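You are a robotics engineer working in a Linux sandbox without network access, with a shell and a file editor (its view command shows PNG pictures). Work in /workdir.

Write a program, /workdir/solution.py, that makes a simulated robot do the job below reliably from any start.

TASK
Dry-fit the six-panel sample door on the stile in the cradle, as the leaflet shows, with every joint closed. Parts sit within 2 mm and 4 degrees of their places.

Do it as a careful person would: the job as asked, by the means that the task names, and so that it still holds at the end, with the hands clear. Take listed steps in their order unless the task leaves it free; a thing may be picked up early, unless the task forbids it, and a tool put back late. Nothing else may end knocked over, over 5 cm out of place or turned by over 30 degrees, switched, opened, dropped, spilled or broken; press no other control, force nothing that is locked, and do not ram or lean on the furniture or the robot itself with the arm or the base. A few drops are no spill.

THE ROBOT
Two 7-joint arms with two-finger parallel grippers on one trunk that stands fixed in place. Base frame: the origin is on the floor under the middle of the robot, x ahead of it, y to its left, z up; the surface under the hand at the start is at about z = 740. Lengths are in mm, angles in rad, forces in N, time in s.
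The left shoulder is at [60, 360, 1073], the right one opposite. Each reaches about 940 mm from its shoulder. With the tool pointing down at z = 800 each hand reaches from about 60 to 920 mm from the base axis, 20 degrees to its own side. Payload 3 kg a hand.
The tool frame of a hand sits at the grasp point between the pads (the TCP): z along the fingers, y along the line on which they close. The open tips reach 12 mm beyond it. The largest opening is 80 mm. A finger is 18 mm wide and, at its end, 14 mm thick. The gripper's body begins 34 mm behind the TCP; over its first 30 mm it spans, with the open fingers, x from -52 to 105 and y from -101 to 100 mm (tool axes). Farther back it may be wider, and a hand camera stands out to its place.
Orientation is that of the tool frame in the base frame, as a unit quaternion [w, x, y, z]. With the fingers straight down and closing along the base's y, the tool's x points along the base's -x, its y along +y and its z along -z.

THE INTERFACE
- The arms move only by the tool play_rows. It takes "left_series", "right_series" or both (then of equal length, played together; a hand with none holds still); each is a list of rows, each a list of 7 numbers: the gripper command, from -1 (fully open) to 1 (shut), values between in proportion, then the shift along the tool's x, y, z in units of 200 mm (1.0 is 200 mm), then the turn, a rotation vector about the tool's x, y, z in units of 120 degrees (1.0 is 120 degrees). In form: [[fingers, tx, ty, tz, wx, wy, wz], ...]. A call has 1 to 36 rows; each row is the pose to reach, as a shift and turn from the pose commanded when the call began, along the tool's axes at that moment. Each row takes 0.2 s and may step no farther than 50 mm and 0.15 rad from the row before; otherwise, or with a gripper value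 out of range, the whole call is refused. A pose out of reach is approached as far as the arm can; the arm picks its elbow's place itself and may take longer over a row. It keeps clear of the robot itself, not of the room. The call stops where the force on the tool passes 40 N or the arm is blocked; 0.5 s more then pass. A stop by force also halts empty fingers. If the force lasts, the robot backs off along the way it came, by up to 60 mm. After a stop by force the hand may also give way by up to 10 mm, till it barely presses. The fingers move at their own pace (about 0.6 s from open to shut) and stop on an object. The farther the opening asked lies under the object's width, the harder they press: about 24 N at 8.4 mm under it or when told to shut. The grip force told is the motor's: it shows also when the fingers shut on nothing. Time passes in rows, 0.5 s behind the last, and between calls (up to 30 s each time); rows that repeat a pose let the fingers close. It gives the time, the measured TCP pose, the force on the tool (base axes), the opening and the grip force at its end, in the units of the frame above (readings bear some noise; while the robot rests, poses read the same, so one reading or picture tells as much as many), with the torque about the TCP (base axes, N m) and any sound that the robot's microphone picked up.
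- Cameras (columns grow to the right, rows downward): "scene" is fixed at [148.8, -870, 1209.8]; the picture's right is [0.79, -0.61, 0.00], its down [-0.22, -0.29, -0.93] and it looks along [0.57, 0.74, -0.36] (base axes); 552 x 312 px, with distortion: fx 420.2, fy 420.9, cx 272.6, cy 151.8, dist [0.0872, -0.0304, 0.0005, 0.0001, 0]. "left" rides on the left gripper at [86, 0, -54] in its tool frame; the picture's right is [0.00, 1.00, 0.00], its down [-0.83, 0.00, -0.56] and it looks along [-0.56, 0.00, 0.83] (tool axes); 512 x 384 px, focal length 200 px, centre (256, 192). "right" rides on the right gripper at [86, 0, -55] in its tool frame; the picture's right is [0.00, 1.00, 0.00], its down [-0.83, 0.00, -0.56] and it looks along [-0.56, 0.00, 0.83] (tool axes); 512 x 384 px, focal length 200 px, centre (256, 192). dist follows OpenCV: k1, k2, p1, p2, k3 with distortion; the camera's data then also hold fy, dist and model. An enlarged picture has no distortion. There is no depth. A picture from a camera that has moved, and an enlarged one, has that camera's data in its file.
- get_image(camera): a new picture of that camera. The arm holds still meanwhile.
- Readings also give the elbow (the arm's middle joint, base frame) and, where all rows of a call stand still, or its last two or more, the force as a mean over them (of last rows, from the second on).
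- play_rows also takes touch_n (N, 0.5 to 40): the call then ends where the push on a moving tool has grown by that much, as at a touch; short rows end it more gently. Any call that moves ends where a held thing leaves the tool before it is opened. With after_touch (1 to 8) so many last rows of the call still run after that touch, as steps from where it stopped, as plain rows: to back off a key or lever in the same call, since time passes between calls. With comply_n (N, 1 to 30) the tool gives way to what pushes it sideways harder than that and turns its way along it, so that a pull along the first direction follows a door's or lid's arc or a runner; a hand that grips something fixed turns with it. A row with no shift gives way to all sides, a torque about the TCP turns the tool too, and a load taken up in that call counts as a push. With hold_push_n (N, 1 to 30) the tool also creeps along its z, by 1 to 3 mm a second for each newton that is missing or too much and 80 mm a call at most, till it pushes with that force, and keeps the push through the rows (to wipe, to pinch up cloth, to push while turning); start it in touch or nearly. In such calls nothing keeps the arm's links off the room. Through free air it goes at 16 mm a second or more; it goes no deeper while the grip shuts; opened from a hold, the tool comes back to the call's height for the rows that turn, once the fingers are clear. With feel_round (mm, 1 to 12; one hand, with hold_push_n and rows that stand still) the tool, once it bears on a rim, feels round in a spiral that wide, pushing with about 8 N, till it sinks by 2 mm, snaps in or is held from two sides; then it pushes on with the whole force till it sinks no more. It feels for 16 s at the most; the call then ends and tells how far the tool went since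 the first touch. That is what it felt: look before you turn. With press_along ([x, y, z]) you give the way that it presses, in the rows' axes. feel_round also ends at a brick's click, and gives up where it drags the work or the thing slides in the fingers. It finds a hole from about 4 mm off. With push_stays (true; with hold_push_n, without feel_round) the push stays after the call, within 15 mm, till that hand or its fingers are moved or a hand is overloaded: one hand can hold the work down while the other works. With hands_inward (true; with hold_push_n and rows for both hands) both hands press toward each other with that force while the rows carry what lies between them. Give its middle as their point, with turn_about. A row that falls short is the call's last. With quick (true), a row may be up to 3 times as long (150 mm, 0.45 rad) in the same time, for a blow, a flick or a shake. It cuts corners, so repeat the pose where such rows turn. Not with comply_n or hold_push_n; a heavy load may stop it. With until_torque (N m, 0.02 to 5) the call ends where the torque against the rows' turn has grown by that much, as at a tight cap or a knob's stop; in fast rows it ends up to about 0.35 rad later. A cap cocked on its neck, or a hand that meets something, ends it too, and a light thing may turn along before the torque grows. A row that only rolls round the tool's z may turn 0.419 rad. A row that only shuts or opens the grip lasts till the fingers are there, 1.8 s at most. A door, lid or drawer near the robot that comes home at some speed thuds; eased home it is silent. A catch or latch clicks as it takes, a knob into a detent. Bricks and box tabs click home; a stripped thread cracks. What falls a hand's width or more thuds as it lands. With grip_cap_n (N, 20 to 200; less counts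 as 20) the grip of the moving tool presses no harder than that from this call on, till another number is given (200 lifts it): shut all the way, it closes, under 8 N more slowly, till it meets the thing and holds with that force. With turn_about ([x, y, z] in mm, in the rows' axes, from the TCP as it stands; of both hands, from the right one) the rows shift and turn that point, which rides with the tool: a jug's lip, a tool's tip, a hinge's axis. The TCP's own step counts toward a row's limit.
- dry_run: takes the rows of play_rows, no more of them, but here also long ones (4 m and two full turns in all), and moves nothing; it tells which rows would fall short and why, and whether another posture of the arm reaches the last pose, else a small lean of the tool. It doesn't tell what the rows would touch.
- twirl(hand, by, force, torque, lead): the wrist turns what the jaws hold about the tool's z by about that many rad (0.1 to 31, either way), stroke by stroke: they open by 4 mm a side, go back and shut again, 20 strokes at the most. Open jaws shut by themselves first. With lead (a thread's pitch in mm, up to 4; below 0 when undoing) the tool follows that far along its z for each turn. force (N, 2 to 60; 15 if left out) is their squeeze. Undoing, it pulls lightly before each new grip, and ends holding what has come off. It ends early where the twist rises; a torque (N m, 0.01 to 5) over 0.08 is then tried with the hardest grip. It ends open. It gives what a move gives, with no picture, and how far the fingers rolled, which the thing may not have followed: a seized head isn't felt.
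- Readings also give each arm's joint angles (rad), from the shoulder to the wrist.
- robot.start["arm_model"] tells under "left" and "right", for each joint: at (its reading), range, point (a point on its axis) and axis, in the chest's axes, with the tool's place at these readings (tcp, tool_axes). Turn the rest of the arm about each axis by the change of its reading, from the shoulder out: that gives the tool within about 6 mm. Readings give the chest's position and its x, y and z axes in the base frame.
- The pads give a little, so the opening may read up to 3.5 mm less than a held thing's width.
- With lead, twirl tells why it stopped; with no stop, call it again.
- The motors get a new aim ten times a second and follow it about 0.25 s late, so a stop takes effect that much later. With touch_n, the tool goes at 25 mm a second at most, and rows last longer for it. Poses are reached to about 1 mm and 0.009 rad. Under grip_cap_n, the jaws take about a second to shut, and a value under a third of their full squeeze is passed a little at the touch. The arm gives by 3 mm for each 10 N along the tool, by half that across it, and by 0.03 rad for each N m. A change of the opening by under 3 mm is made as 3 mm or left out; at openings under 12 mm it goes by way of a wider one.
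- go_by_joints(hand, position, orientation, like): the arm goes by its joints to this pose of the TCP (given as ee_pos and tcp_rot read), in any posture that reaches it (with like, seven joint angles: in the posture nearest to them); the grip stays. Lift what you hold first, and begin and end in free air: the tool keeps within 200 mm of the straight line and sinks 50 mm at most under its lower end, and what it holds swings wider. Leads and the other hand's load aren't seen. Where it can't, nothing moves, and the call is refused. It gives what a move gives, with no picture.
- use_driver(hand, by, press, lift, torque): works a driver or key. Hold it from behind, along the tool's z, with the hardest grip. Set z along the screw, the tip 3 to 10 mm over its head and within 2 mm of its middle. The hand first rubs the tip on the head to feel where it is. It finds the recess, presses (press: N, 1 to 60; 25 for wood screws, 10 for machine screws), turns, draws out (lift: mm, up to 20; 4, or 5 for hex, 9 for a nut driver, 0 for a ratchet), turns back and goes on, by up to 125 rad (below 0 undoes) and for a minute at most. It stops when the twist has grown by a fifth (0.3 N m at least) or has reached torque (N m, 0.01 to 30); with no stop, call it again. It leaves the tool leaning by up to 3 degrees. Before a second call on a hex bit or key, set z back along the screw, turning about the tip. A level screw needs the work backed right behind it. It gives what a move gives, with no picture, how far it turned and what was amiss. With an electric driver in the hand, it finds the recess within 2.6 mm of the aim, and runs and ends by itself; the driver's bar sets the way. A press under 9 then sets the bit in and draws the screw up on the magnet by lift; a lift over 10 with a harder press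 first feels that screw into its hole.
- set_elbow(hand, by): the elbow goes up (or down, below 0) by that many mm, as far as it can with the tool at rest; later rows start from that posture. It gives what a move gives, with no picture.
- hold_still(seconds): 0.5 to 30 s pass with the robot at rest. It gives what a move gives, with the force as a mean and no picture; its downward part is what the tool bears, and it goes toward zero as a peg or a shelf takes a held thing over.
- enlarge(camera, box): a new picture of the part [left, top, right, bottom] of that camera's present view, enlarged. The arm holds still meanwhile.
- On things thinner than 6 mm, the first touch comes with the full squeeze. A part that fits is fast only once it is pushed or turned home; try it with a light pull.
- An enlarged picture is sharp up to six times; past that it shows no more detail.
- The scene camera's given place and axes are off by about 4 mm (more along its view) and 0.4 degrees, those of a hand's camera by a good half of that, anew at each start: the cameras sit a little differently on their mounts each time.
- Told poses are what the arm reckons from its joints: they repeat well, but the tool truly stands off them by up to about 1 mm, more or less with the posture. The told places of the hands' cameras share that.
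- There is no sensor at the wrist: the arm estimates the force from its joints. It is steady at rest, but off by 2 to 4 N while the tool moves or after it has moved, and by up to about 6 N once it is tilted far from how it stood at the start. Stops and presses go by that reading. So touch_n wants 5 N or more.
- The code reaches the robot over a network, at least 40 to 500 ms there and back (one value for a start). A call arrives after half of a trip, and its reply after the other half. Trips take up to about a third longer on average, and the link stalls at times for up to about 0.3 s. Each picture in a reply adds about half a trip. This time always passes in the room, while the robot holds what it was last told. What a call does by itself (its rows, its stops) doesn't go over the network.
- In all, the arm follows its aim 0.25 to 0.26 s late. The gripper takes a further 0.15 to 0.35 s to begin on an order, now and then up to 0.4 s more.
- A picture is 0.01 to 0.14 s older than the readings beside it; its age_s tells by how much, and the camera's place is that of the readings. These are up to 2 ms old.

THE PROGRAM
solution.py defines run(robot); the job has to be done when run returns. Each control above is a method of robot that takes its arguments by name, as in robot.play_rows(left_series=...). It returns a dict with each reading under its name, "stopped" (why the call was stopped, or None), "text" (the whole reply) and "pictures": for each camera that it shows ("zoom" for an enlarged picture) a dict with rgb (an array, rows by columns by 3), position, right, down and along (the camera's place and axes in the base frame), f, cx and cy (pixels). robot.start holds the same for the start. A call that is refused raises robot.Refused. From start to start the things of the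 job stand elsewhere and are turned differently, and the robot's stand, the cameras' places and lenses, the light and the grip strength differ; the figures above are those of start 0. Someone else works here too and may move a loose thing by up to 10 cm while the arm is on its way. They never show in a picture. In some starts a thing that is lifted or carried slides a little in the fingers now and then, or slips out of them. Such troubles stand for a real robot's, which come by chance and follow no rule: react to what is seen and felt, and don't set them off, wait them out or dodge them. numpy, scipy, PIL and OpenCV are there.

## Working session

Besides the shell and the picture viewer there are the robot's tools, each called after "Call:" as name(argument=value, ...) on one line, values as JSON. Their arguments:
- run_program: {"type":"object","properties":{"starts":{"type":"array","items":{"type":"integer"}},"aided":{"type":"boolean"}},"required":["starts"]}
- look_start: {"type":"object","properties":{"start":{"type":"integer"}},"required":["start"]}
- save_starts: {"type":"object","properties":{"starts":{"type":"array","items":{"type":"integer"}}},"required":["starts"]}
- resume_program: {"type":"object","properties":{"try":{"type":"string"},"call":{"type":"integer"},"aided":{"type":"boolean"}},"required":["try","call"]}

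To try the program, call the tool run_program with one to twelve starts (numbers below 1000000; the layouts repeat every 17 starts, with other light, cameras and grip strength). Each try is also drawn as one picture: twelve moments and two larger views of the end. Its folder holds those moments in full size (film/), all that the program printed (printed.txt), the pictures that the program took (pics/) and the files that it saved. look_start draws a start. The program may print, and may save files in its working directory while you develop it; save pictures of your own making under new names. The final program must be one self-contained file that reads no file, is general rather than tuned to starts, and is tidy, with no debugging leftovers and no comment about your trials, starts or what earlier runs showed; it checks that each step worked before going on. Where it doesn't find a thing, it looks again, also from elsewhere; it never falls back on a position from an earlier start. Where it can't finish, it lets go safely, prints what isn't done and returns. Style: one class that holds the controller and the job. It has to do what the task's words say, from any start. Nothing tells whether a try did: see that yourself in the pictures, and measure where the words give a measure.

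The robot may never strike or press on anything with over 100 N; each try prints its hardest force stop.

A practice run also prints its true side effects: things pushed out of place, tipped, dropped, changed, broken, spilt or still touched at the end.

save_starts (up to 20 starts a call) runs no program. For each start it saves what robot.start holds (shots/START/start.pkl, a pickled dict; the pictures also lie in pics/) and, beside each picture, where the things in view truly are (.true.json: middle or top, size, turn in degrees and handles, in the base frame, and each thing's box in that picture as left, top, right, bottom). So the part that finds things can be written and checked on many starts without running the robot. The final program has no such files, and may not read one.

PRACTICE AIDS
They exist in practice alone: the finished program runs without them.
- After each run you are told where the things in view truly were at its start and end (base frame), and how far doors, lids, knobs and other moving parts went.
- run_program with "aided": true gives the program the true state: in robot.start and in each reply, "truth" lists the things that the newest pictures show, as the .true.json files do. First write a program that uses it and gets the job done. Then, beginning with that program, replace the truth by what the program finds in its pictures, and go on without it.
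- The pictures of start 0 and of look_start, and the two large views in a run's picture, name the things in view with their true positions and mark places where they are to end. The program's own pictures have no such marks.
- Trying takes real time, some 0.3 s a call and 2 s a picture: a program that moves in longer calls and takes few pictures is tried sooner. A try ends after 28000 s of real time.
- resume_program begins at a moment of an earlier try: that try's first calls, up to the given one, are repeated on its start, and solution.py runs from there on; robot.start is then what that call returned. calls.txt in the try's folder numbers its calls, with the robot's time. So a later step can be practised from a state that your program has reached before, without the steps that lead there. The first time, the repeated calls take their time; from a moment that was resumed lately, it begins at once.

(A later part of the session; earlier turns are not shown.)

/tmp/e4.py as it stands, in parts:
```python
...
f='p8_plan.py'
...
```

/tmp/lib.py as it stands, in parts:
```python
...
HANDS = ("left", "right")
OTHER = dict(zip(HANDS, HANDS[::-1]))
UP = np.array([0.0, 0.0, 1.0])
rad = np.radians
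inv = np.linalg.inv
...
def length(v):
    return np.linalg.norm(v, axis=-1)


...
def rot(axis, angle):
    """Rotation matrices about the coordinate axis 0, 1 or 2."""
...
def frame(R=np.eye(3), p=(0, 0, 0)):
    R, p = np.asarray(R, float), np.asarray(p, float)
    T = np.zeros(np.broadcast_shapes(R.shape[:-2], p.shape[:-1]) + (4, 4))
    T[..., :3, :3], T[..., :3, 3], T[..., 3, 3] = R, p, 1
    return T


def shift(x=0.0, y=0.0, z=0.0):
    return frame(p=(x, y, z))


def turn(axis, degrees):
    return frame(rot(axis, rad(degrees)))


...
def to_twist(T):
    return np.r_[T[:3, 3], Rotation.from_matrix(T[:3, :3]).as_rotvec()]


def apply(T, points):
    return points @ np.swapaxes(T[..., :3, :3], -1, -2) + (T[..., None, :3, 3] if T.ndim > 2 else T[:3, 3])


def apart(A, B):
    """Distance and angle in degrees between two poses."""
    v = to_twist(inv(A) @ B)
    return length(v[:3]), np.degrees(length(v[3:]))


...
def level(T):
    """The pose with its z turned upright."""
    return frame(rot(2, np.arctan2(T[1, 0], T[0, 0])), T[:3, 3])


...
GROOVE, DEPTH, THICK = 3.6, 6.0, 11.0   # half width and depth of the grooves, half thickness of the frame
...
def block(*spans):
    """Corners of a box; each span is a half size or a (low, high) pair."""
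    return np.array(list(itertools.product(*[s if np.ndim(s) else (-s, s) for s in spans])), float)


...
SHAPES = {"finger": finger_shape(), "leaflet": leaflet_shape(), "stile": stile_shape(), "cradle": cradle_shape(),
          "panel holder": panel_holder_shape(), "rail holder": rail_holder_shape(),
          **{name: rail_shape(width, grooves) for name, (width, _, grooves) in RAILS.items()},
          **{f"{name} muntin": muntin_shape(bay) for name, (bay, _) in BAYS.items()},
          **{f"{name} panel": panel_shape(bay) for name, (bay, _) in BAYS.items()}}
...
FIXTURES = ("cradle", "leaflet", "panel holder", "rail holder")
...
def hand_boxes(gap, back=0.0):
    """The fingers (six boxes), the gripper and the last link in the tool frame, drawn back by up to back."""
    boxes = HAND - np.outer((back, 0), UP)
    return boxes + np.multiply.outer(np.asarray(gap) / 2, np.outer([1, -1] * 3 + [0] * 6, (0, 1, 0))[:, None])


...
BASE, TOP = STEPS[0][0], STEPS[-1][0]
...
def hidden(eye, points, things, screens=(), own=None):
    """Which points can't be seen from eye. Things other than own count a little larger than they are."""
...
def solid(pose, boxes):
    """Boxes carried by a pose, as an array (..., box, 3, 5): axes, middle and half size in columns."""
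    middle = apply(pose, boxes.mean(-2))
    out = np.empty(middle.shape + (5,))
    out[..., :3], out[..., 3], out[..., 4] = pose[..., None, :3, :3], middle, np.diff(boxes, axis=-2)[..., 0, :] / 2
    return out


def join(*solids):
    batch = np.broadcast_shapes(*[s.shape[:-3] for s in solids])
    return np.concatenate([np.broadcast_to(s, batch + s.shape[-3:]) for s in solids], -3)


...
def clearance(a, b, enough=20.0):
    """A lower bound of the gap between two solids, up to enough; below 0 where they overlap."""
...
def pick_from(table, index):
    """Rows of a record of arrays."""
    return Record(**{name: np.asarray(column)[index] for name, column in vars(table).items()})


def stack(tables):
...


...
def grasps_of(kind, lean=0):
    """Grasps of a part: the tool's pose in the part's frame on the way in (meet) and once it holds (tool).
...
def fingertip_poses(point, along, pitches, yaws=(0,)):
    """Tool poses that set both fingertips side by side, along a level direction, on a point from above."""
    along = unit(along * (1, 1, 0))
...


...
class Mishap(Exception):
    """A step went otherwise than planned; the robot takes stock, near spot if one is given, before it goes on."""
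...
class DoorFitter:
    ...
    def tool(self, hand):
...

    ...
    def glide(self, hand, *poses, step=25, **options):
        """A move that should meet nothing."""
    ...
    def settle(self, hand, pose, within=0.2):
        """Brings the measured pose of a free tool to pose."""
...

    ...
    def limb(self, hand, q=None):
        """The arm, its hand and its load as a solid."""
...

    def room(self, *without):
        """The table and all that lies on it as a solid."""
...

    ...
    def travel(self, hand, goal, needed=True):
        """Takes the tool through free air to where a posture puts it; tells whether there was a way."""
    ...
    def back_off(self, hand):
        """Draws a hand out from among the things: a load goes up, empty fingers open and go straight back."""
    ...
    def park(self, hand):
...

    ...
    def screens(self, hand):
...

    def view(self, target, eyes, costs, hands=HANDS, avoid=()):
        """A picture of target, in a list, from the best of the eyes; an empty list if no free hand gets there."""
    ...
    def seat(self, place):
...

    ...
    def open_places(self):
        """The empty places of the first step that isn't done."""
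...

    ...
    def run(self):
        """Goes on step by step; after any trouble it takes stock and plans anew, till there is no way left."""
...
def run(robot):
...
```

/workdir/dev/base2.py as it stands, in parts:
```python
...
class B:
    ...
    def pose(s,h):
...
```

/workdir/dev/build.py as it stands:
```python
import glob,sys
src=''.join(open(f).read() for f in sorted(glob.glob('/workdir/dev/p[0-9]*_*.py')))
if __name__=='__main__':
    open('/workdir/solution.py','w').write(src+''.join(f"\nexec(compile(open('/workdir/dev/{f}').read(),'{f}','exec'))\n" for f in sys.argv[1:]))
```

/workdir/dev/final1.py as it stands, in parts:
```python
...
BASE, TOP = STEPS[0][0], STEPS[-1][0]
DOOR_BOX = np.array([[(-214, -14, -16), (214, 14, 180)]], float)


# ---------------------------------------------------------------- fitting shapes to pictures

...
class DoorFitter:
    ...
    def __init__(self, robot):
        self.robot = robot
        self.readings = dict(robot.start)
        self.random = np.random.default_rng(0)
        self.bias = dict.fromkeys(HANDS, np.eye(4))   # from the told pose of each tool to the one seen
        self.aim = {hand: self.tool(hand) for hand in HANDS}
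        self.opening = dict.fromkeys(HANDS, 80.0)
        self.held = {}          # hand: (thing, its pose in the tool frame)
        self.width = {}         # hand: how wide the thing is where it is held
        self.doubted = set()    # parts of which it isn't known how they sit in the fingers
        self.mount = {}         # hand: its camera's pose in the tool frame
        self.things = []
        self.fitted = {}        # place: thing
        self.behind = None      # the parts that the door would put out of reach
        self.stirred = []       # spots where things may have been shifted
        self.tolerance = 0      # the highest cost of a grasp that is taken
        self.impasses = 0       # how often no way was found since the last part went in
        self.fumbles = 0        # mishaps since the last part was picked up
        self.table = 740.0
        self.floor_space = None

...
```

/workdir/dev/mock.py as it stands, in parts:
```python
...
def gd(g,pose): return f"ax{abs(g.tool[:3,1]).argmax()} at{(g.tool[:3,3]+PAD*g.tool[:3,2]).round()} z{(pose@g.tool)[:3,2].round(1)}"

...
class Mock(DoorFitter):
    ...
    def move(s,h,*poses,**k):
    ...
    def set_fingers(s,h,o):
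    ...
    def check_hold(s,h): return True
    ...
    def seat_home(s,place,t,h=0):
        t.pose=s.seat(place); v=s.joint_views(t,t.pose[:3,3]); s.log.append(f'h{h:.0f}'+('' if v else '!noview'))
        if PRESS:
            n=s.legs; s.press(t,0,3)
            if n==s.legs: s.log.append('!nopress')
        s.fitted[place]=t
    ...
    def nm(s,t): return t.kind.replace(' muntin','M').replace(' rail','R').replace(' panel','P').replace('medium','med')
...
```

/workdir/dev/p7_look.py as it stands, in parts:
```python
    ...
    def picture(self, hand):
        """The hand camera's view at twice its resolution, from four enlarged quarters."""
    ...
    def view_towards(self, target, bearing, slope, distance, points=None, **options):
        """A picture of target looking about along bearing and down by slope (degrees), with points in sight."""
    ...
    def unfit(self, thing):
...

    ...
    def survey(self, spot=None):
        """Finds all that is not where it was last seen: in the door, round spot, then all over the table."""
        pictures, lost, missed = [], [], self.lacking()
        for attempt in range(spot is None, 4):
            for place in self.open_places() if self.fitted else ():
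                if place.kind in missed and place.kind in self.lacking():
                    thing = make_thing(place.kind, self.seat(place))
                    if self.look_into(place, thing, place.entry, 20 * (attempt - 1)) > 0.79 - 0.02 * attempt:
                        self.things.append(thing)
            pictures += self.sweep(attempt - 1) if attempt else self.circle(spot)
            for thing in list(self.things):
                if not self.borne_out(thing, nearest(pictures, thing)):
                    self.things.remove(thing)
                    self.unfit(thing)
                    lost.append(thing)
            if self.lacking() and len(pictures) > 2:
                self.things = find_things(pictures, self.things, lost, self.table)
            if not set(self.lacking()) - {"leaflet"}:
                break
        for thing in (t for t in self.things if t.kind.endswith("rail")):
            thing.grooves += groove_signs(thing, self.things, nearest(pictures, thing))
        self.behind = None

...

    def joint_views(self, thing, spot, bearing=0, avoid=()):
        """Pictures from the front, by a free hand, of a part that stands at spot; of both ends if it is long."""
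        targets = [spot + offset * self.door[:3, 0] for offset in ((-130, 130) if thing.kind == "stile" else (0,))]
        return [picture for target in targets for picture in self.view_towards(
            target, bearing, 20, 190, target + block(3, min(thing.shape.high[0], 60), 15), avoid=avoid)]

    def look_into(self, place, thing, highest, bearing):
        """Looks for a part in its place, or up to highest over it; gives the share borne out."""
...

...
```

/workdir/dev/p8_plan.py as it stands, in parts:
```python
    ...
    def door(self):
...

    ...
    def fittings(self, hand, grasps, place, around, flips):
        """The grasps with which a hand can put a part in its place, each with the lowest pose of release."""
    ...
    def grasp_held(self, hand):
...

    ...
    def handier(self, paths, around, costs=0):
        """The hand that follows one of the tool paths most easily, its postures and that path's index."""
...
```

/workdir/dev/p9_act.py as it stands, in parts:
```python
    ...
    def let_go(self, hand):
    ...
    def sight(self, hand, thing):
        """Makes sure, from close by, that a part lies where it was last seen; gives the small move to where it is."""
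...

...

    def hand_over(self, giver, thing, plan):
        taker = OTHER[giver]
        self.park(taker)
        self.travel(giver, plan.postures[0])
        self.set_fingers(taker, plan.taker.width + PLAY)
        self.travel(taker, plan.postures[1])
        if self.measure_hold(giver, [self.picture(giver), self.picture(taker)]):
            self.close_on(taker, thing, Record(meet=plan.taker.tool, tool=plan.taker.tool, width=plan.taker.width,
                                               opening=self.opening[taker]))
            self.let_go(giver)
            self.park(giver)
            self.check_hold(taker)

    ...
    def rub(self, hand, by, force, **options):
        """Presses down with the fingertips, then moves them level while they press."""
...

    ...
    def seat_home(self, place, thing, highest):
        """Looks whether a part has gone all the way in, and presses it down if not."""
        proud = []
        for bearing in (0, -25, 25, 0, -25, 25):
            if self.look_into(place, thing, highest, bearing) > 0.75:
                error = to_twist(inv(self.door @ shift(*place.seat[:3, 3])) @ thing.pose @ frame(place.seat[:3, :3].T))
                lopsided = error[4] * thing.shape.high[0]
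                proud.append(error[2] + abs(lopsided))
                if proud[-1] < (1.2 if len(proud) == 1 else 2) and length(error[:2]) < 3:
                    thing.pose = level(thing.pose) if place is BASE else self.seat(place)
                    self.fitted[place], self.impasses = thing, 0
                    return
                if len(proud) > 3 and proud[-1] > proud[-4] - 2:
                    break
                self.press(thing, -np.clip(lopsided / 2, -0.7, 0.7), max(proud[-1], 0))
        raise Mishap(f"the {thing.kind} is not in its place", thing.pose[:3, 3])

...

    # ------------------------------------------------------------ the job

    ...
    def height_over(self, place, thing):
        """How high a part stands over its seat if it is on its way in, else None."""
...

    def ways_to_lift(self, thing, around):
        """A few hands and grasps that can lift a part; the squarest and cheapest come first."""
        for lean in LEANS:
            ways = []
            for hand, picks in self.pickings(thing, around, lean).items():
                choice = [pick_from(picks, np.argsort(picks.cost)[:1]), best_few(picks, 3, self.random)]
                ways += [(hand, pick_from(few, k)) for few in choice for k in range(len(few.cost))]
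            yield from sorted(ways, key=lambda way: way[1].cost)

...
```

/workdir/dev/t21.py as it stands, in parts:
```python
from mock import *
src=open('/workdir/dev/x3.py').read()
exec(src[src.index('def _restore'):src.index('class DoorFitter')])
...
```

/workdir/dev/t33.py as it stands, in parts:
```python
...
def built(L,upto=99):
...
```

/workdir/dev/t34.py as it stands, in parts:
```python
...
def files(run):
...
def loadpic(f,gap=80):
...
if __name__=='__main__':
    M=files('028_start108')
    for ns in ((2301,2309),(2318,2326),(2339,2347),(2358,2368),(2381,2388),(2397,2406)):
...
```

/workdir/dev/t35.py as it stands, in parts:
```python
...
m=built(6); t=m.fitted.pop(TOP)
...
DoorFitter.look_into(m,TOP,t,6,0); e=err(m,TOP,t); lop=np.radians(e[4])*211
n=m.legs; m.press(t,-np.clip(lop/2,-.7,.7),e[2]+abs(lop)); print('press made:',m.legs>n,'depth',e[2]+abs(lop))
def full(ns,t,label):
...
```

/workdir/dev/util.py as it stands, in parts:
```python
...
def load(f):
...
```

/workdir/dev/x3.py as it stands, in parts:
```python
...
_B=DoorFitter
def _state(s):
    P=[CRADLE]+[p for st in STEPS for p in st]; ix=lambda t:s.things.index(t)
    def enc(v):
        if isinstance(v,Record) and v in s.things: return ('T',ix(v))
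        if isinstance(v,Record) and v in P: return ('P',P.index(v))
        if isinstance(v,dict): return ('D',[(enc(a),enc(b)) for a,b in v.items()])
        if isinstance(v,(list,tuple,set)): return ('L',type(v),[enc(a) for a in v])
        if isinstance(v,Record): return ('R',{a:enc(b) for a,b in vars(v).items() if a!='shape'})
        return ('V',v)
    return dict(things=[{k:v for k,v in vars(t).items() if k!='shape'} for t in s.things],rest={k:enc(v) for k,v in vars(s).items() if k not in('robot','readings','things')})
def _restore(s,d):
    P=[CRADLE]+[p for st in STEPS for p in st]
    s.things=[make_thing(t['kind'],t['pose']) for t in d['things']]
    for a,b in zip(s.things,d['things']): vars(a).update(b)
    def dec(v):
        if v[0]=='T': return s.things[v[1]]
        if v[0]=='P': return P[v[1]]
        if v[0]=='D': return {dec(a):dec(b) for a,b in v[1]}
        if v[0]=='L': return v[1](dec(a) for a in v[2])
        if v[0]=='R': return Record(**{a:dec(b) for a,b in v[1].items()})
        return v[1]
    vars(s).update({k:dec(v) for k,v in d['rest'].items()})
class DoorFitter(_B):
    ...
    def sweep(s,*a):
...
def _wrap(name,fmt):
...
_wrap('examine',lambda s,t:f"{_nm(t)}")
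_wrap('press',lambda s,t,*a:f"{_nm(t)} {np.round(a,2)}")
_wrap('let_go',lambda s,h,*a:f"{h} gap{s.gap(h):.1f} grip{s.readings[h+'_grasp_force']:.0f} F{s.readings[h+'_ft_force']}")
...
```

View /tmp/a.png

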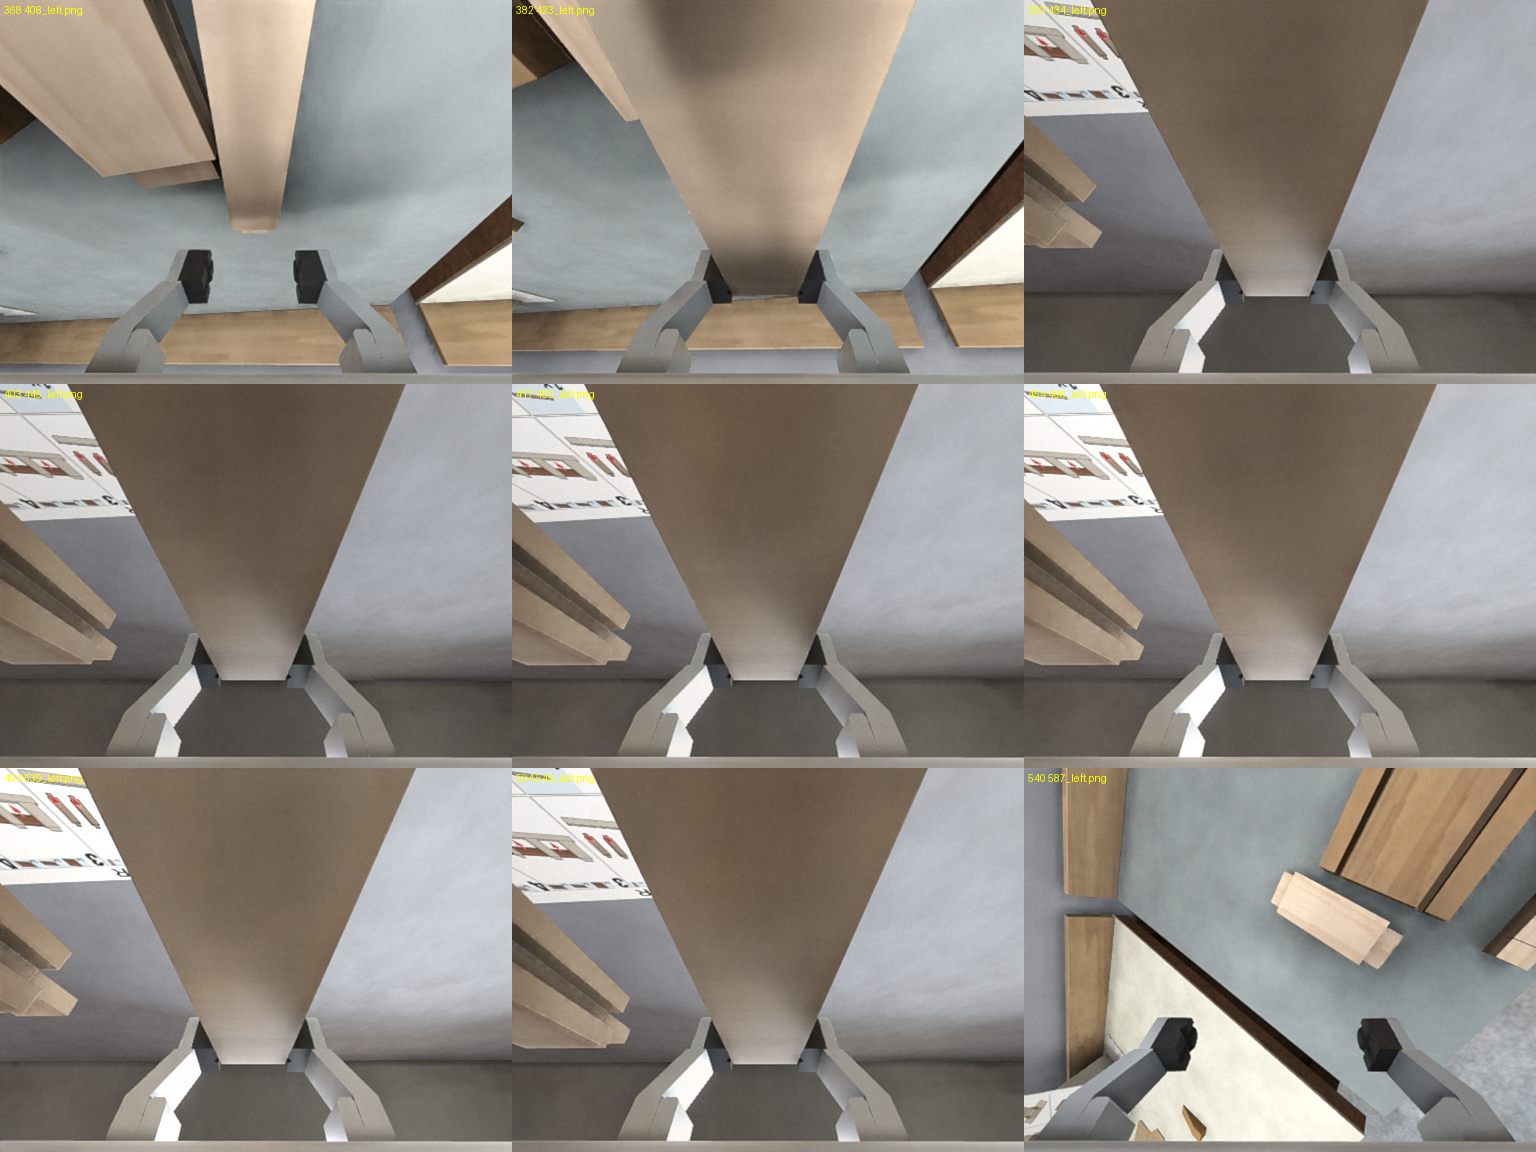

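```bash
cd /workdir/dev && cp -r /workdir/dev/p[0-9]*_*.py bak1/ 2>/dev/null; mkdir -p bak2 && cp p[0-9]*_*.py bak2/ && grep -n "def height_over\|def seat(\|def insert\|def press\|def seat_home\|def view_towards\|def pick_up" p*.py && export OMP_NUM_THREADS=1 && cat > t37.py <<'E'
from mock import *
class M2(Mock):
    def joint_views(s,t,spot,bearing=0,avoid=()):
        v=super().joint_views(t,spot,bearing,avoid)
        if len(avoid): s.out.append((s.nm(t),len(v)))
        return v
    def measure_hold(s,*a,**k): return True
    def insert(s,h,t,p,f):
        if p is TOP: s.top=f'{h} {gd(f,f.pose)} c{f.cost:.1f} rel{f.pose[2,3]-s.seat(p)[2,3]:.0f}'
        super().insert(h,t,p,f)
for L in map(int,sys.argv[1].split(',')):
    t=time.time(); m=M2(L); m.out=[]; m.top=''; m.random=np.random.default_rng(int(os.environ.get('SEED',0))); m.run()
    print(f'L{L} {time.time()-t:.0f}s left={[p.kind for p in m.open_places()]}','noview',[k for k,n in m.out if not n],'stile views',[n for k,n in m.out if k=='stile'],'top',m.top,[x for x in m.log if x[:1]=='!'],flush=True)
E
nproc; for g in 4,0,8,12,16 6,1,9,13 2,5,10,14 3,7,11,15; do python3 t37.py $g > /tmp/t37_$g.txt 2>&1 & done; wait; cat /tmp/t37_*.txt
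```

```text
p7_look.py:58:    def view_towards(self, target, bearing, slope, distance, points=None, **options):
p8_plan.py:8:    def seat(self, place):
p9_act.py:64:    def pick_up(self, hand, thing, grasp):
p9_act.py:151:    def insert(self, hand, thing, place, fitting):
p9_act.py:211:    def seat_home(self, place, thing, highest):
p9_act.py:228:    def press(self, thing, side, depth):
p9_act.py:258:    def height_over(self, place, thing):
1
L2 48s left=[] noview ['friezeR', 'lockR', 'longP', 'longP'] stile views [2] top left ax1 at[ 0.  0. -8.] z[-0.  -0.3 -1. ] c0.8 rel0 []
L5 46s left=[] noview ['topR', 'lockR'] stile views [2, 2] top left ax1 at[ 0.  0. -8.] z[-0.  -0.5 -0.9] c0.6 rel0 []
L10 44s left=[] noview ['lockR', 'shortP', 'shortP'] stile views [2] top left ax1 at[30. -0. -8.] z[-0.  -0.3 -1. ] c0.6 rel0 []
L14 49s left=[] noview ['friezeR', 'topR', 'lockR', 'shortP', 'shortP'] stile views [2] top left ax1 at[-0. -0.  0.] z[-0. -0. -1.] c0.5 rel0 []
L3 47s left=[] noview ['lockR', 'friezeR', 'topR'] stile views [2] top left ax1 at[-30.   0.  -8.] z[-0.  -0.3 -1. ] c0.5 rel0 []
L7 61s left=[] noview ['topR', 'lockR', 'longP', 'longP'] stile views [2] top right ax1 at[120.  -0.  -8.] z[-0.   0.5 -0.9] c1.9 rel0 []
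L11 54s left=[] noview ['lockR', 'bottomR'] stile views [2] top left ax1 at[ 0.  0. -8.] z[-0.  -0.5 -0.9] c0.8 rel0 []
L15 46s left=[] noview [] stile views [2, 2] top left ax1 at[-30.   0.  -8.] z[-0.  -0.5 -0.9] c0.6 rel0 []
L4 83s left=[] noview ['topR', 'lockR', 'friezeR', 'shortP', 'shortP'] stile views [2] top left ax1 at[ 0.  0. -8.] z[-0.  -0.3 -1. ] c0.5 rel0 []
L0 51s left=[] noview ['bottomR', 'topR', 'medP', 'medP'] stile views [2] top left ax1 at[-60.   0.  -8.] z[-0.  -0.5 -0.9] c0.7 rel0 []
L8 50s left=[] noview ['topR', 'friezeR', 'lockR', 'bottomR', 'shortP', 'shortP'] stile views [2] top left ax1 at[30. -0. -8.] z[-0.  -0.3 -1. ] c0.6 rel0 []
L12 46s left=[] noview ['friezeR', 'topR', 'lockR', 'shortP', 'shortP'] stile views [2] top left ax1 at[ 0.  0. -8.] z[-0.  -0.3 -1. ] c0.5 rel0 []
L16 47s left=[] noview ['friezeR', 'topR', 'lockR', 'shortP', 'shortP'] stile views [1, 2] top left ax1 at[30.  0. -8.] z[-0.  -0.3 -1. ] c0.6 rel0 []
L6 200s left=[] noview ['bottomR', 'topR', 'medP', 'medP', 'shortP', 'shortP', 'medM', 'medM', 'shortM', 'medP', 'medP'] stile views [1] top right ax2 at[30. 14.  0.] z[ 1.  0. -0.] c2.2 rel12 []
L1 43s left=[] noview ['topR', 'friezeR', 'lockR', 'longP'] stile views [2, 2] top left ax1 at[-30.   0.  -8.] z[-0.  -0.3 -1. ] c0.5 rel0 []
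L9 31s left=[] noview ['bottomR', 'medP', 'medP'] stile views [2, 2] top right ax1 at[60. -0. -8.] z[-0.   0.5 -0.9] c0.7 rel0 []
L13 28s left=[] noview ['topR', 'lockR', 'friezeR', 'longP'] stile views [1, 2] top left ax1 at[ 0.  0. -8.] z[-0.  -0.5 -0.9] c0.6 rel0 []
```

```bash
cd /workdir/dev && export OMP_NUM_THREADS=1 && cat > t38.py <<'E'
from mock import *
class M2(Mock):
    def joint_views(s,t,spot,bearing=0,avoid=()):
        v=super().joint_views(t,spot,bearing,avoid)
        if len(avoid) and not v:
            h=next(iter(s.held)); o=OTHER[h]
            tries=np.array(list(itertools.product((0,-25,25,-50,50,-70,70,-90,90,-115,115),(0,20,40),(0,60,130))))
            sights=(rot(2,rad(bearing+tries[:,0]))@rot(1,rad(20+tries[:,1])))[:,:,0]
            eyes=spot-sights*(190+tries[:,2:]); pts=spot+block(3,min(t.shape.high[0],60),15)
            hid=np.array([hidden(e,pts,[],s.screens(h)).mean() for e in eyes])
            hid2=np.array([hidden(e,pts,[x for x in s.things if x is not t],s.screens(h)).mean() for e in eyes])
            ok=[]
            sv=s.travel,s.picture,s.park,s.set_fingers
            s.travel=lambda *a,**k:True; s.set_fingers=s.park=lambda *a:None
            for k in range(len(eyes)):
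                if hid[k]<.6 and s.view(spot,eyes[k:k+1],[0],avoid=avoid): ok.append(f"{tuple(tries[k].tolist())}{hid[k]:.1f}/{hid2[k]:.1f}")
            s.travel,s.picture,s.park,s.set_fingers=sv
            print(s.nm(t),h,s.tool(h)[:3,3].round(),s.tool(h)[:3,2].round(1),s.tool(h)[:3,0].round(1),' '.join(ok).replace(', ',',')[:330],flush=True)
        return v
    def measure_hold(s,*a,**k): return True
for L in map(int,sys.argv[1].split(',')):
    print('L',L); m=M2(L); m.run()
E
timeout 550 python3 t38.py 4,0,8
```

```text
L 4
topR left [813. -34. 873.] [ 1.  -0.  -0.3] [0.3 0.  1. ] (-25,0,130)0.5/0.8 (50,0,130)0.0/0.2 (70,0,60)0.0/0.2 (70,0,130)0.0/0.2 (70,40,60)0.5/0.5 (70,40,130)0.5/0.5 (90,0,60)0.0/0.0 (90,0,130)0.0/0.0 (90,20,60)0.0/0.0 (90,20,130)0.0/0.0 (90,40,60)0.2/0.2 (90,40,130)0.2/0.2 (115,20,60)0.0/0.2 (115,20,130)0.0/0.2 (115,40,130)0.0/0.0
lockR left [813. 191. 855.] [1. 0. 0.] [0. 0. 1.] (50,40,60)0.5/0.6 (50,40,130)0.5/0.6 (70,0,130)0.5/0.6 (70,20,60)0.4/0.5 (70,20,130)0.4/0.5 (70,40,130)0.1/0.1 (90,0,130)0.0/1.0 (90,20,130)0.2/0.2 (90,40,130)0.2/0.2 (115,40,130)0.0/0.0
friezeR left [813.  42. 923.] [1.  0.  0.3] [ 0.3 -0.  -1. ] (50,0,130)0.2/0.5 (70,0,60)0.0/0.2 (70,0,130)0.0/0.2 (70,40,60)0.0/0.0 (70,40,130)0.0/0.0 (90,0,60)0.0/1.0 (90,0,130)0.0/1.0 (90,20,60)0.0/1.0 (90,20,130)0.0/1.0 (90,40,60)0.0/0.8 (90,40,130)0.0/0.8 (115,20,60)0.0/0.2 (115,20,130)0.0/0.2 (115,40,130)0.0/0.0
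shortP left [817.   2. 965.] [ 0.9  0.5 -0. ] [ 0.5 -0.9  0. ] (50,20,130)0.5/0.5 (50,40,60)0.5/0.5 (50,40,130)0.5/0.5 (70,20,60)0.5/0.5 (70,20,130)0.5/0.5 (70,40,60)0.5/0.5 (70,40,130)0.5/0.5 (90,20,60)0.0/0.0 (90,20,130)0.1/0.1 (90,40,60)0.2/0.2 (90,40,130)0.2/0.2 (115,0,60)0.1/0.2 (115,0,130)0.1/0.2 (115,20,60)0.0/0.0 (115,20,130)0.0/0.0 (115,40,60)0.1/0.1 (115,40,130)0.1/0.1
shortP left [817.   2. 944.] [ 0.9  0.5 -0. ] [ 0.5 -0.9  0. ] (50,40,130)0.5/0.8 (70,20,60)0.5/0.8 (70,20,130)0.5/0.8 (70,40,60)0.5/0.8 (70,40,130)0.5/0.8 (90,20,60)0.0/0.2 (90,20,130)0.1/0.2 (90,40,60)0.2/0.5 (90,40,130)0.2/0.5 (115,0,60)0.1/0.5 (115,0,130)0.1/0.5 (115,20,60)0.0/0.4 (115,20,130)0.0/0.4 (115,40,130)0.1/0.5
L 0
bottomR left [813. 171. 872.] [ 1. -0.  0.] [-0. -0.  1.] (50,0,130)0.5/0.8 (70,0,130)0.2/0.5 (70,20,60)0.5/0.6 (70,20,130)0.5/0.6 (70,40,130)0.1/0.1 (90,20,130)0.0/1.0 (90,40,60)0.2/0.2 (90,40,130)0.2/0.2 (115,40,130)0.0/0.0
topR right [ 813. -184.  907.] [1. 0. 0.] [ 0. -0.  1.] (-50,0,130)0.0/0.2 (-70,0,130)0.0/0.2 (-70,20,130)0.5/0.6 (-70,40,130)0.2/0.2 (-90,20,130)0.0/1.0 (-90,40,130)0.0/0.8 (-115,40,130)0.0/0.0
medP left [817.  92. 965.] [1.  0.3 0. ] [ 0.3 -1.   0. ] (25,40,130)0.5/0.5 (50,20,130)0.5/0.5 (50,40,60)0.5/0.5 (50,40,130)0.5/0.5 (70,20,60)0.4/0.4 (70,20,130)0.5/0.5 (70,40,60)0.4/0.4 (70,40,130)0.2/0.2 (90,0,60)0.0/0.0 (90,0,130)0.0/0.2 (90,20,60)0.2/0.2 (90,20,130)0.2/0.2 (90,40,60)0.4/0.4 (90,40,130)0.2/0.2 (115,0,60)0.0/0.1 (115,0,130)0.0/0.1 (115,20,60)0.0/0.0 (115,20,130)0.0/
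medP left [817.  92. 944.] [1.  0.3 0. ] [ 0.3 -1.   0. ] (25,40,130)0.5/0.6 (50,20,130)0.5/0.8 (50,40,130)0.5/0.8 (70,20,60)0.4/0.6 (70,20,130)0.5/0.6 (70,40,60)0.4/0.5 (70,40,130)0.2/0.4 (90,0,60)0.0/0.2 (90,0,130)0.0/0.2 (90,20,60)0.2/0.5 (90,20,130)0.2/0.5 (90,40,60)0.4/0.6 (90,40,130)0.2/0.5 (115,0,130)0.0/0.4 (115,20,60)0.0/0.4 (115,20,130)0.0/0.4 (115,40,60)0.0/0.4 (115,40,130)0
L 8
topR left [813. -34. 889.] [1. 0. 0.] [0. 0. 1.] (50,0,130)0.0/0.2 (70,0,0)0.0/0.2 (70,0,60)0.0/0.2 (70,0,130)0.0/0.2 (70,20,60)0.5/0.6 (70,20,130)0.5/0.6 (70,40,60)0.2/0.2 (70,40,130)0.2/0.2 (90,0,60)0.0/0.0 (90,0,130)0.0/0.0 (90,20,60)0.0/0.0 (90,20,130)0.0/0.0 (90,40,60)0.0/0.0 (90,40,130)0.2/0.2 (115,20,60)0.0/0.2 (115,20,130)0.0/0.2 (115,40,130)0.0/0.0
friezeR left [813.  42. 856.] [ 1.   0.  -0.3] [ 0.3 -0.   1. ] (50,0,130)0.5/0.8 (70,0,60)0.1/0.4 (70,0,130)0.1/0.4 (70,40,60)0.5/0.5 (70,40,130)0.5/0.5 (90,0,60)0.0/1.0 (90,0,130)0.0/1.0 (90,20,60)0.2/1.0 (90,20,130)0.2/1.0 (90,40,60)0.5/1.0 (90,40,130)0.5/1.0 (115,20,60)0.0/0.2 (115,20,130)0.0/0.2 (115,40,130)0.0/0.0
lockR left [813. 191. 874.] [ 0.9 -0.  -0.5] [0.5 0.  0.9] (25,0,130)0.0/0.2 (50,0,130)0.0/0.2 (70,0,130)0.0/0.2 (70,20,130)0.5/0.6 (90,0,130)0.0/1.0 (90,20,130)0.0/1.0 (90,40,130)0.5/0.5 (115,40,130)0.0/0.0
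bottomR left [817. 321. 855.] [ 1. -0.  0.] [0. 0. 1.] (70,20,130)0.5/0.6 (70,40,130)0.1/0.1 (90,20,60)0.2/1.0 (90,20,130)0.2/1.0 (90,40,130)0.0/0.0
shortP left [817.   2. 965.] [ 0.9  0.5 -0. ] [ 0.5 -0.9  0. ] (50,20,130)0.5/0.5 (50,40,60)0.5/0.5 (50,40,130)0.5/0.5 (70,20,60)0.5/0.5 (70,20,130)0.5/0.5 (70,40,60)0.5/0.5 (70,40,130)0.5/0.5 (90,20,60)0.0/0.0 (90,20,130)0.1/0.1 (90,40,60)0.2/0.2 (90,40,130)0.2/0.2 (115,0,60)0.1/0.2 (115,0,130)0.1/0.2 (115,20,60)0.0/0.0 (115,20,130)0.0/0.0 (115,40,60)0.1/0.1 (115,40,130)0.1/0.1
shortP left [817.   2. 944.] [ 0.9  0.5 -0. ] [ 0.5 -0.9  0. ] (50,40,130)0.5/0.8 (70,20,60)0.5/0.8 (70,20,130)0.5/0.8 (70,40,60)0.5/0.8 (70,40,130)0.5/0.8 (90,20,60)0.0/0.2 (90,20,130)0.1/0.2 (90,40,60)0.2/0.5 (90,40,130)0.2/0.5 (115,0,60)0.1/0.5 (115,0,130)0.1/0.5 (115,20,60)0.0/0.4 (115,20,130)0.0/0.4 (115,40,130)0.1/0.5
```

```bash
cd /workdir/dev && grep -n "DOOR_BOX =" p*.py && python3 - <<'E'
import sys; sys.path.insert(0,'/workdir/dev'); from ed import *
sub('p7_look.py','''    def view_towards(self, target, bearing, slope, distance, points=None, **options):
        """A picture of target looking about along bearing and down by slope (degrees), with points in sight."""
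        tries = np.array(list(itertools.product((0, -25, 25, -50, 50), (0, 20), (0, 60))))
''','''    def view_towards(self, target, bearing, slope, distance, points=None, wide=False, **options):
        """A picture of target looking about along bearing and down by slope (degrees), with points in sight."""
        tries = np.array(list(itertools.product((0, -25, 25, -50, 50, -70, 70), (0, 20, 40), (0, 60, 130))))
        tries = tries if wide else tries[(abs(tries) <= (50, 20, 60)).all(1)]
''')
sub('p7_look.py','def joint_views(self, thing, spot, bearing=0, avoid=()):','def joint_views(self, thing, spot, bearing=0, **options):')
sub('p7_look.py','target + block(3, min(thing.shape.high[0], 60), 15), avoid=avoid)]','target + block(3, min(thing.shape.high[0], 60), 15), **options)]')
sub('p8_plan.py','''    def seat(self, place):
        return self.door @ place.seat
''','''    def seat(self, place, like=None):
        """The pose of a part in its place; with like, whichever way round is nearest to that pose."""
        seats = [self.door @ place.seat @ flip for flip in SHAPES[place.kind].flips]
        return seats[0] if like is None else min(seats, key=lambda seat: apart(seat, like)[1])
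''')
sub('p9_act.py','''        self.unfit(thing)
        self.glide(hand, shift(z=20) @ self.aim[hand], step=4)
''','''        self.unfit(thing)
        for place in self.open_places():
            if place.kind == thing.kind and (height := self.height_over(place, thing)) is not None:
                self.draw_out(hand, place, height + 4)
        self.glide(hand, shift(z=20) @ self.aim[hand], step=4)
''')
sub('p9_act.py','''    def hand_over(self, giver''','''    def draw_out(self, hand, place, height):
        """Lifts the held part to height over its seat, squaring it on the way: askew, it would take the door along."""
        thing, grip = self.held[hand]
        self.move(hand, shift(z=height) @ self.seat(place, thing.pose) @ inv(grip), step=3)

    def hand_over(self, giver''')
cut('p9_act.py','    def insert(self, hand','    # ------------------------------------------------------------ the job','''    def insert(self, hand, thing, place, fitting):
        """Lines the held part up over its place, lowers it in and lets go; leaves off if it slides in the fingers."""
        flip = inv(self.seat(place)) @ self.seat(place, fitting.pose)
        swept = [self.limb(hand, q) for q in fitting.q]
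        gates = [place.entry + 5] + [place.entry - 16] * (place.entry > 20)   # heights at which it is lined up

        def tool_at(height, attempt=0):
            return shift(z=height) @ self.seat(place) @ NUDGES[attempt] @ flip @ inv(self.held[hand][1])

        def height():
            return self.tool(hand)[2, 3] - tool_at(0)[2, 3]

        def look(attempt):
            spot = self.seat(place)[:3, 3] + (height() + thing.shape.low[2] + 8) * UP
            pictures = self.joint_views(thing, spot, avoid=swept, wide=attempt > 0 or place is TOP)
            return self.measure_hold(hand, pictures + [self.picture(hand)], list(self.fitted.values()))

        def line_up(gate, attempt):
            self.settle(hand, tool_at(gate))
            for _ in range(3):
                if not look(attempt):
                    return False
                corners = thing.shape.corners
                off = apply(tool_at(gate) @ self.held[hand][1], corners) - apply(thing.pose, corners)
                self.settle(hand, tool_at(gate, attempt), 0.15)
                if length(off).max() < 2:
                    break
            return True

        def sink(goal):
            self.move(hand, shift(z=goal - height()) @ self.aim[hand], step=2, touch_n=9)
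            return height() < max(goal, place.releases[-1]) + 2.5

        def takes_tenons(attempt):
            """An end of the top stile that rests on a tenon is hardly felt, so it is looked for."""
            sunk = sink(place.entry - DEPTH)
            look(attempt)
            return sunk and (self.height_over(place, thing) or np.inf) < place.entry - 2

        def lower(attempt):
            """Tells whether the part went in; None if the grasp no longer serves."""
            for gate in gates:
                if not line_up(gate, attempt):
                    return None
                fits = self.fittings(hand, pick_from(self.grasp_held(hand), None), place, self.room(), [flip])
                if not len(fits.cost):
                    return None
                release = fits.pose[0, 2, 3] - self.seat(place)[2, 3]
                if place is TOP and not takes_tenons(attempt):
                    return False
                if not sink(gates[-1] if gate != gates[-1] else release - 2 * (release < 1)):
                    return False
            return True

        self.park(OTHER[hand])
        self.travel(hand, fitting.q[2])
        if not self.check_hold(hand):
            return
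        if not self.move(hand, tool_at(gates[0]), step=4, touch_n=9):
            self.move(hand, shift(z=15) @ self.aim[hand], step=5)
            views = self.joint_views(thing, thing.pose[:3, 3], avoid=swept, wide=True)
            if not self.measure_hold(hand, views + [self.picture(hand)]):
                return
        for attempt in range(len(NUDGES)):
            outcome, reached = lower(attempt), height()
            if outcome:
                self.let_go(hand)
                return self.seat_home(place, thing, reached)
            if outcome is None:
                self.move(hand, shift(z=gates[0] + 20 - reached) @ self.aim[hand], step=5)
                return
            self.draw_out(hand, place, gates[0] + 6)
        raise Mishap(f"the {thing.kind} does not go in")

    def seat_home(self, place, thing, highest):
        """Looks whether a part has gone all the way in, and presses it down if not."""
        proud = []
        for bearing in (0, -25, 25, 0, -25, 25):
            if self.look_into(place, thing, highest, bearing) > 0.75:
                error = to_twist(inv(self.door @ shift(*place.seat[:3, 3])) @ thing.pose @ frame(place.seat[:3, :3].T))
                lopsided = error[4] * thing.shape.high[0]
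                proud.append(error[2] + abs(lopsided))
                if proud[-1] < (1.2 if len(proud) == 1 else 2) and length(error[:2]) < 3:
                    thing.pose = level(thing.pose) if place is BASE else self.seat(place)
                    self.fitted[place], self.impasses = thing, 0
                    return
                if len(proud) > 2 and proud[-1] > proud[-3] - 1.5:
                    break
                side = -np.clip(lopsided / 2, -0.7, 0.7)
                self.press(place, thing, side, max(error[2] - side * lopsided, 0))
        raise Mishap(f"the {thing.kind} is not in its place", thing.pose[:3, 3])

    def press(self, place, thing, side, proud):
        """Presses a part home with the shut fingertips, at that share of the way to its end, where it stands proud."""
        seat = frame(self.door[:3, :3], np.r_[thing.pose[:2, 3], self.seat(place)[2, 3]])
        tips = fingertip_poses(apply(seat, thing.shape.high * (side, 0, 1)), self.door[:3, 0],
                               (0, -25, 25, -45, 45, -65, 65, -85, 85), (0, -20, 20, -40, 40))
        paths = np.stack([shift(z=proud + 15) @ tips @ shift(z=-30), shift(z=proud + 8) @ tips, tips], 1)
        paths = paths[clearance(solid(paths, hand_boxes(0)), self.room(thing), 4).min(1) > 2]
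        hand, q, best = self.handier(paths, self.room(thing))
        if hand:
            start, over, home = paths[best]
            self.park(OTHER[hand])
            self.set_fingers(hand, 0)
            self.travel(hand, q[0])
            self.glide(hand, over, step=8)
            self.move(hand, shift(z=-7) @ home, step=2, touch_n=15)
            if place is BASE:   # an end that rides on the cradle's stop has to slip off it
                self.rub(hand, -6 * side * self.door[:3, 0], 10, step=0.5, rest=8)
            self.move(hand, over, start, step=8)

''')
cut('p9_act.py','    def height_over(self','    def ways_to_lift','''    def height_over(self, place, thing):
        """How high the higher end of a part stands over its seat if it is on its way in, else None."""
        seat, corners = self.seat(place, thing.pose), thing.shape.corners
        error, heights = to_twist(inv(seat) @ thing.pose), (apply(thing.pose, corners) - apply(seat, corners))[:, 2]
        if length(error[:2]) < 5 and length(error[3:]) < 0.15 and -3 < heights.mean() < place.entry:
            return heights.max()
        return None

''')
import glob
f=[f for f in glob.glob('p*.py') if 'DOOR_BOX =' in open(f).read()][0]
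sub(f,'''DOOR_BOX = np.array([[(-214, -14, -16), (214, 14, 180)]], float)
''','''DOOR_BOX = np.array([[(-214, -14, -16), (214, 14, 180)]], float)
NUDGES = [shift(x, y) @ turn(2, 0.3 * x)   # where a part is aimed, against its place, at each attempt to put it in
          for x, y in ((0, 0), (0, 0), (0, 1.1), (0, -1.1), (1.1, 0), (-1.1, 0))]
''')
sub('x3.py',"_wrap('press',lambda s,t,*a:","_wrap('draw_out',lambda s,h,p,z:f'{h} to {z:.1f}')\n_wrap('press',lambda s,p,t,*a:")
sub('mock.py','s.press(t,0,3)','s.press(place,t,0,3)')
sub('t37.py','def joint_views(s,t,spot,bearing=0,avoid=()):\n        v=super().joint_views(t,spot,bearing,avoid)\n        if len(avoid)','def joint_views(s,t,spot,bearing=0,**k):\n        v=super().joint_views(t,spot,bearing,**k)\n        if k')
sub('t35.py','m.press(t,-np.clip(lop/2,-.7,.7),e[2]+abs(lop))','sd=-np.clip(lop/2,-.7,.7); m.press(TOP,t,sd,e[2]-sd*lop)')
E
cat data.py | head -20; export OMP_NUM_THREADS=1; python3 t35.py | head -1; python3 t37.py 6,16
```

```text
p2_shapes.py:181:DOOR_BOX = np.array([[(-214, -14, -16), (214, 14, 180)]], float)
import pickle,sys,os,time
sys.path.insert(0,"/workdir/dev"); from mont import mont
os.chdir('/workdir')
def lib(*names):
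    import build
    open('/tmp/lib.py','w').write(build.src)
    g={}; exec(compile(build.src,'/tmp/lib.py','exec'),g)
    return g
press made: True depth 23.763866399728673
L6 76s left=[] noview ['bottomR', 'topR', 'medP', 'medP', 'shortP', 'shortP', 'medM', 'medM', 'shortM', 'medP', 'medP'] stile views [2, 2] top right ax2 at[30. 14.  0.] z[ 1.  0. -0.] c2.2 rel12 []
L16 34s left=[] noview ['friezeR', 'topR', 'lockR', 'shortP', 'shortP'] stile views [1, 2, 2] top left ax1 at[30.  0. -8.] z[-0.  -0.3 -1. ] c0.6 rel0 []
```

```bash
cd /workdir/dev && export OMP_NUM_THREADS=1 && python3 - <<'E'
import sys; sys.path.insert(0,'/workdir/dev'); from ed import *
sub('p9_act.py','if len(proud) > 2 and proud[-1] > proud[-3] - 1.5:','if len(proud) > 3 and proud[-1] > proud[-4] - 2:')
E
cat > t39.py <<'E'
from t33 import *
m=built(6); t=m.fitted.pop(TOP); t.pose=shift(655,0,751)@turn(2,-90)@turn(0,90)
for h in HANDS:
    f=m.fittings(h,grasps_of('stile'),TOP,m.room(t),[np.eye(4)])
    for ax in (1,2):
        g=pick_from(f,abs(f.tool[:,ax,1])>.9)
        for k in np.argsort(g.cost)[:5]:
            x=pick_from(g,k); print(h,gd(x,x.pose),'c%.1f rel%.0f'%(x.cost,x.pose[2,3]-926),x.q[1].round(2))
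E
python3 t39.py
```

```text
left ax2 at[ 0. 14.  0.] z[ 1.  0. -0.] c6.2 rel12 [ 0.66  1.01 -0.25  1.21 -2.3   0.71  1.11]
left ax2 at[ 0. 14.  0.] z[ 1.  0. -0.] c6.2 rel12 [ 0.76  1.04 -0.43  1.2  -2.21  0.64 -1.97]
left ax2 at[30. 14.  0.] z[ 1.  0. -0.] c6.3 rel12 [ 0.66  1.06 -0.22  1.12 -2.23  0.7   1.02]
left ax2 at[30. 14.  0.] z[ 1.  0. -0.] c6.4 rel12 [ 0.61  1.05 -0.13  1.13 -2.28  0.74 -2.15]
left ax2 at[60. 14.  0.] z[ 1.  0. -0.] c6.9 rel12 [ 0.68  1.13 -0.23  1.   -2.13  0.69  0.93]
right ax2 at[ 0. 14.  0.] z[ 1.  0. -0.] c6.2 rel12 [ 0.66  1.01 -0.25  1.21 -2.3   0.71  1.11]
right ax2 at[ 0. 14.  0.] z[ 1.  0. -0.] c6.2 rel12 [ 0.76  1.04 -0.43  1.2  -2.21  0.64 -1.97]
right ax2 at[30. 14.  0.] z[ 1.  0. -0.] c6.4 rel12 [ 0.67  0.97 -0.3   1.29 -2.36  0.7   1.2 ]
right ax2 at[30. 14.  0.] z[ 1.  0. -0.] c6.4 rel12 [ 0.76  1.   -0.45  1.28 -2.29  0.65 -1.89]
right ax2 at[60. 14.  0.] z[ 1.  0. -0.] c7.0 rel12 [ 0.77  0.97 -0.49  1.35 -2.36  0.65 -1.8 ]
```

```bash
cd /workdir/dev && export OMP_NUM_THREADS=1 && cat > t40.py <<'E'
from t34 import *
src=open('/workdir/dev/x3.py').read()
exec(src[src.index('def _state'):src.index('def _restore')])
M=files('028_start108')
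m=built(6); t=m.fitted.pop(TOP)
P=[loadpic(M[n]) for n in (2301,2309)]; m.joint_views=lambda *a,**k:P
DoorFitter.look_into(m,TOP,t,6,0); t.examined=True
d=_state(m); d['rest']={k:v for k,v in d['rest'].items() if k in('fitted','table','floor_space')}
pickle.dump(d,open('/workdir/dev/s108.pkl','wb')); print([(t.kind,t.pose[:3,3].round()) for t in m.things if t.kind in FIXTURES])
E
python3 t40.py; cat > xr.py <<'E'
# practice only: resumes start 108 at the stuck stile, and aims the top stile wrongly at first
_init=DoorFitter.__init__
def __init__(s,robot):
    try: _init(s,robot)
    except SystemExit:
        _restore(s,pickle.load(open('/workdir/dev/s108.pkl','rb'))); s.opening['right']=42.0
        for h in HANDS: s.back_off(h)
        s.sweep(0); s.park('left'); s.park('right')
DoorFitter.__init__=__init__
NUDGES[:0]=[turn(2,1.1),shift(y=1.6)@turn(2,-.8)]
E
python3 build.py x3.py xr.py; ls ../runs/026_start90/st/at_* | sort -t_ -k3 -n | tail -4; grep -n "^==\|^PICK\|^HAND\|^INSERT" ../runs/026_start90/log.txt | tail -8
```

```text
[('rail holder', array([730., 345., 754.])), ('panel holder', array([ 715., -355.,  754.])), ('cradle', array([870.,  -0., 768.])), ('leaflet', array([1059., -420.,  877.]))]
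../runs/026_start90/st/at_1773_1704.7.pkl
../runs/026_start90/st/at_1803_1732.3.pkl
../runs/026_start90/st/at_1870_1789.2.pkl
../runs/026_start90/st/at_1896_1815.9.pkl
257:== call 1773 t=1705 real=1611 fitted=13
258:INSERT left longP ax1 at[28.  0. 11.] z[ 0.  -0.5 -0.9] c1.1 rel29
261:== call 1803 t=1732 real=1643 fitted=13
262:INSERT left longP ax1 at[30. -0. 14.] z[ 0.  -0.6 -0.8] c2.1 rel24
271:== call 1870 t=1789 real=1697 fitted=14
272:PICK_UP left stile ax1 at[ 0.  0. -8.] z[-0.   0.5 -0.9] c0.6 lean0
276:== call 1896 t=1816 real=1719 fitted=14
277:INSERT left stile ax1 at[ 0.  0. -8.] z[ 0.  -0.5 -0.9] c0.6 rel0
```

Call:
resume_program(try="028_start108", call=2294, aided=true)

```text
start 108: the program ran to its end; ended at 2419 s after 154 calls; force stops 0; side effects: none; picture: runs/029_start108/film.png
truly, at the start (base frame, mm): door stile middle [765.0, 0.0, 756.0], turned -90.0 degrees; bottom door rail middle [672.0, 555.0, 751.0], turned 177.0 degrees; lock door rail middle [918.0, 352.0, 751.0], turned -67.0 degrees; frieze door rail middle [591.0, 401.0, 751.0], turned 125.0 degrees; top door rail middle [651.0, 50.0, 751.0], turned -96.0 degrees; medium raised panel middle [715.0, -295.0, 779.0], turned -90.0 degrees; medium raised panel middle [715.0, -415.0, 779.0], turned -90.0 degrees; medium muntin middle [713.0, 108.0, 753.0], turned 100.0 degrees; long raised panel middle [640.0, -310.0, 779.0], turned -90.0 degrees; long raised panel middle [790.0, -400.0, 779.0], turned -90.0 degrees; long muntin middle [671.0, -169.0, 753.0], turned -163.0 degrees; short raised panel middle [640.0, -430.0, 779.0], turned -90.0 degrees; short raised panel middle [790.0, -280.0, 779.0], turned -90.0 degrees; short muntin middle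 [883.0, 241.0, 753.0], turned -178.0 degrees; door stile middle [870.0, 0.0, 768.0], turned -90.0 degrees; panel holder middle [715.0, -355.0, 754.0], turned -90.0 degrees
truly, at the end (base frame, mm): door stile middle [870.0, 0.0, 926.0], turned -90.0 degrees; bottom door rail middle [870.0, 171.0, 847.0], turned -90.0 degrees; lock door rail middle [870.0, 41.0, 847.0], turned 90.0 degrees; frieze door rail middle [870.0, -108.0, 847.0], turned -90.0 degrees; top door rail middle [870.0, -184.0, 847.0], turned -90.0 degrees; medium raised panel middle [870.0, 103.0, 884.0], turned -90.0 degrees; medium raised panel middle [870.0, 103.0, 809.0], turned 90.0 degrees; medium muntin middle [870.0, 103.0, 846.0], turned -90.0 degrees; long raised panel middle [870.0, -37.0, 884.0], turned 90.0 degrees; long raised panel middle [870.0, -38.0, 809.0], turned -90.0 degrees; long muntin middle [870.0, -37.0, 846.0], turned 90.0 degrees; short raised panel middle [870.0, -146.0, 884.0], turned 90.0 degrees; short raised panel middle [870.0, -147.0, 809.0], turned 90.0 degrees; short muntin middle [870.0, -146.0, 846.0], turned -90.0 degrees; door stile middle [870.0, 0.0, 768.0], turned -90.0 degrees
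The door is fitted.
```

```bash
cd /workdir && ls runs | tail -3 && cut -c1-260 runs/029_start108/log.txt
```

```text
028_start108
028_start109
029_start108
== call 132 t=2400 real=2191 fitted=14
SEAT_HOME stile from 23.9
 see stile (870.6 -0.8 926.2|-90.0 0.1 -178.8) [true [870.0, 0.0, 926.0] y-90.0 t180] d 1.1/1.2 cam 0.5 1.2 sh0.94 ov1,2 1s
END real 2209 cpu 5 MB 276
```

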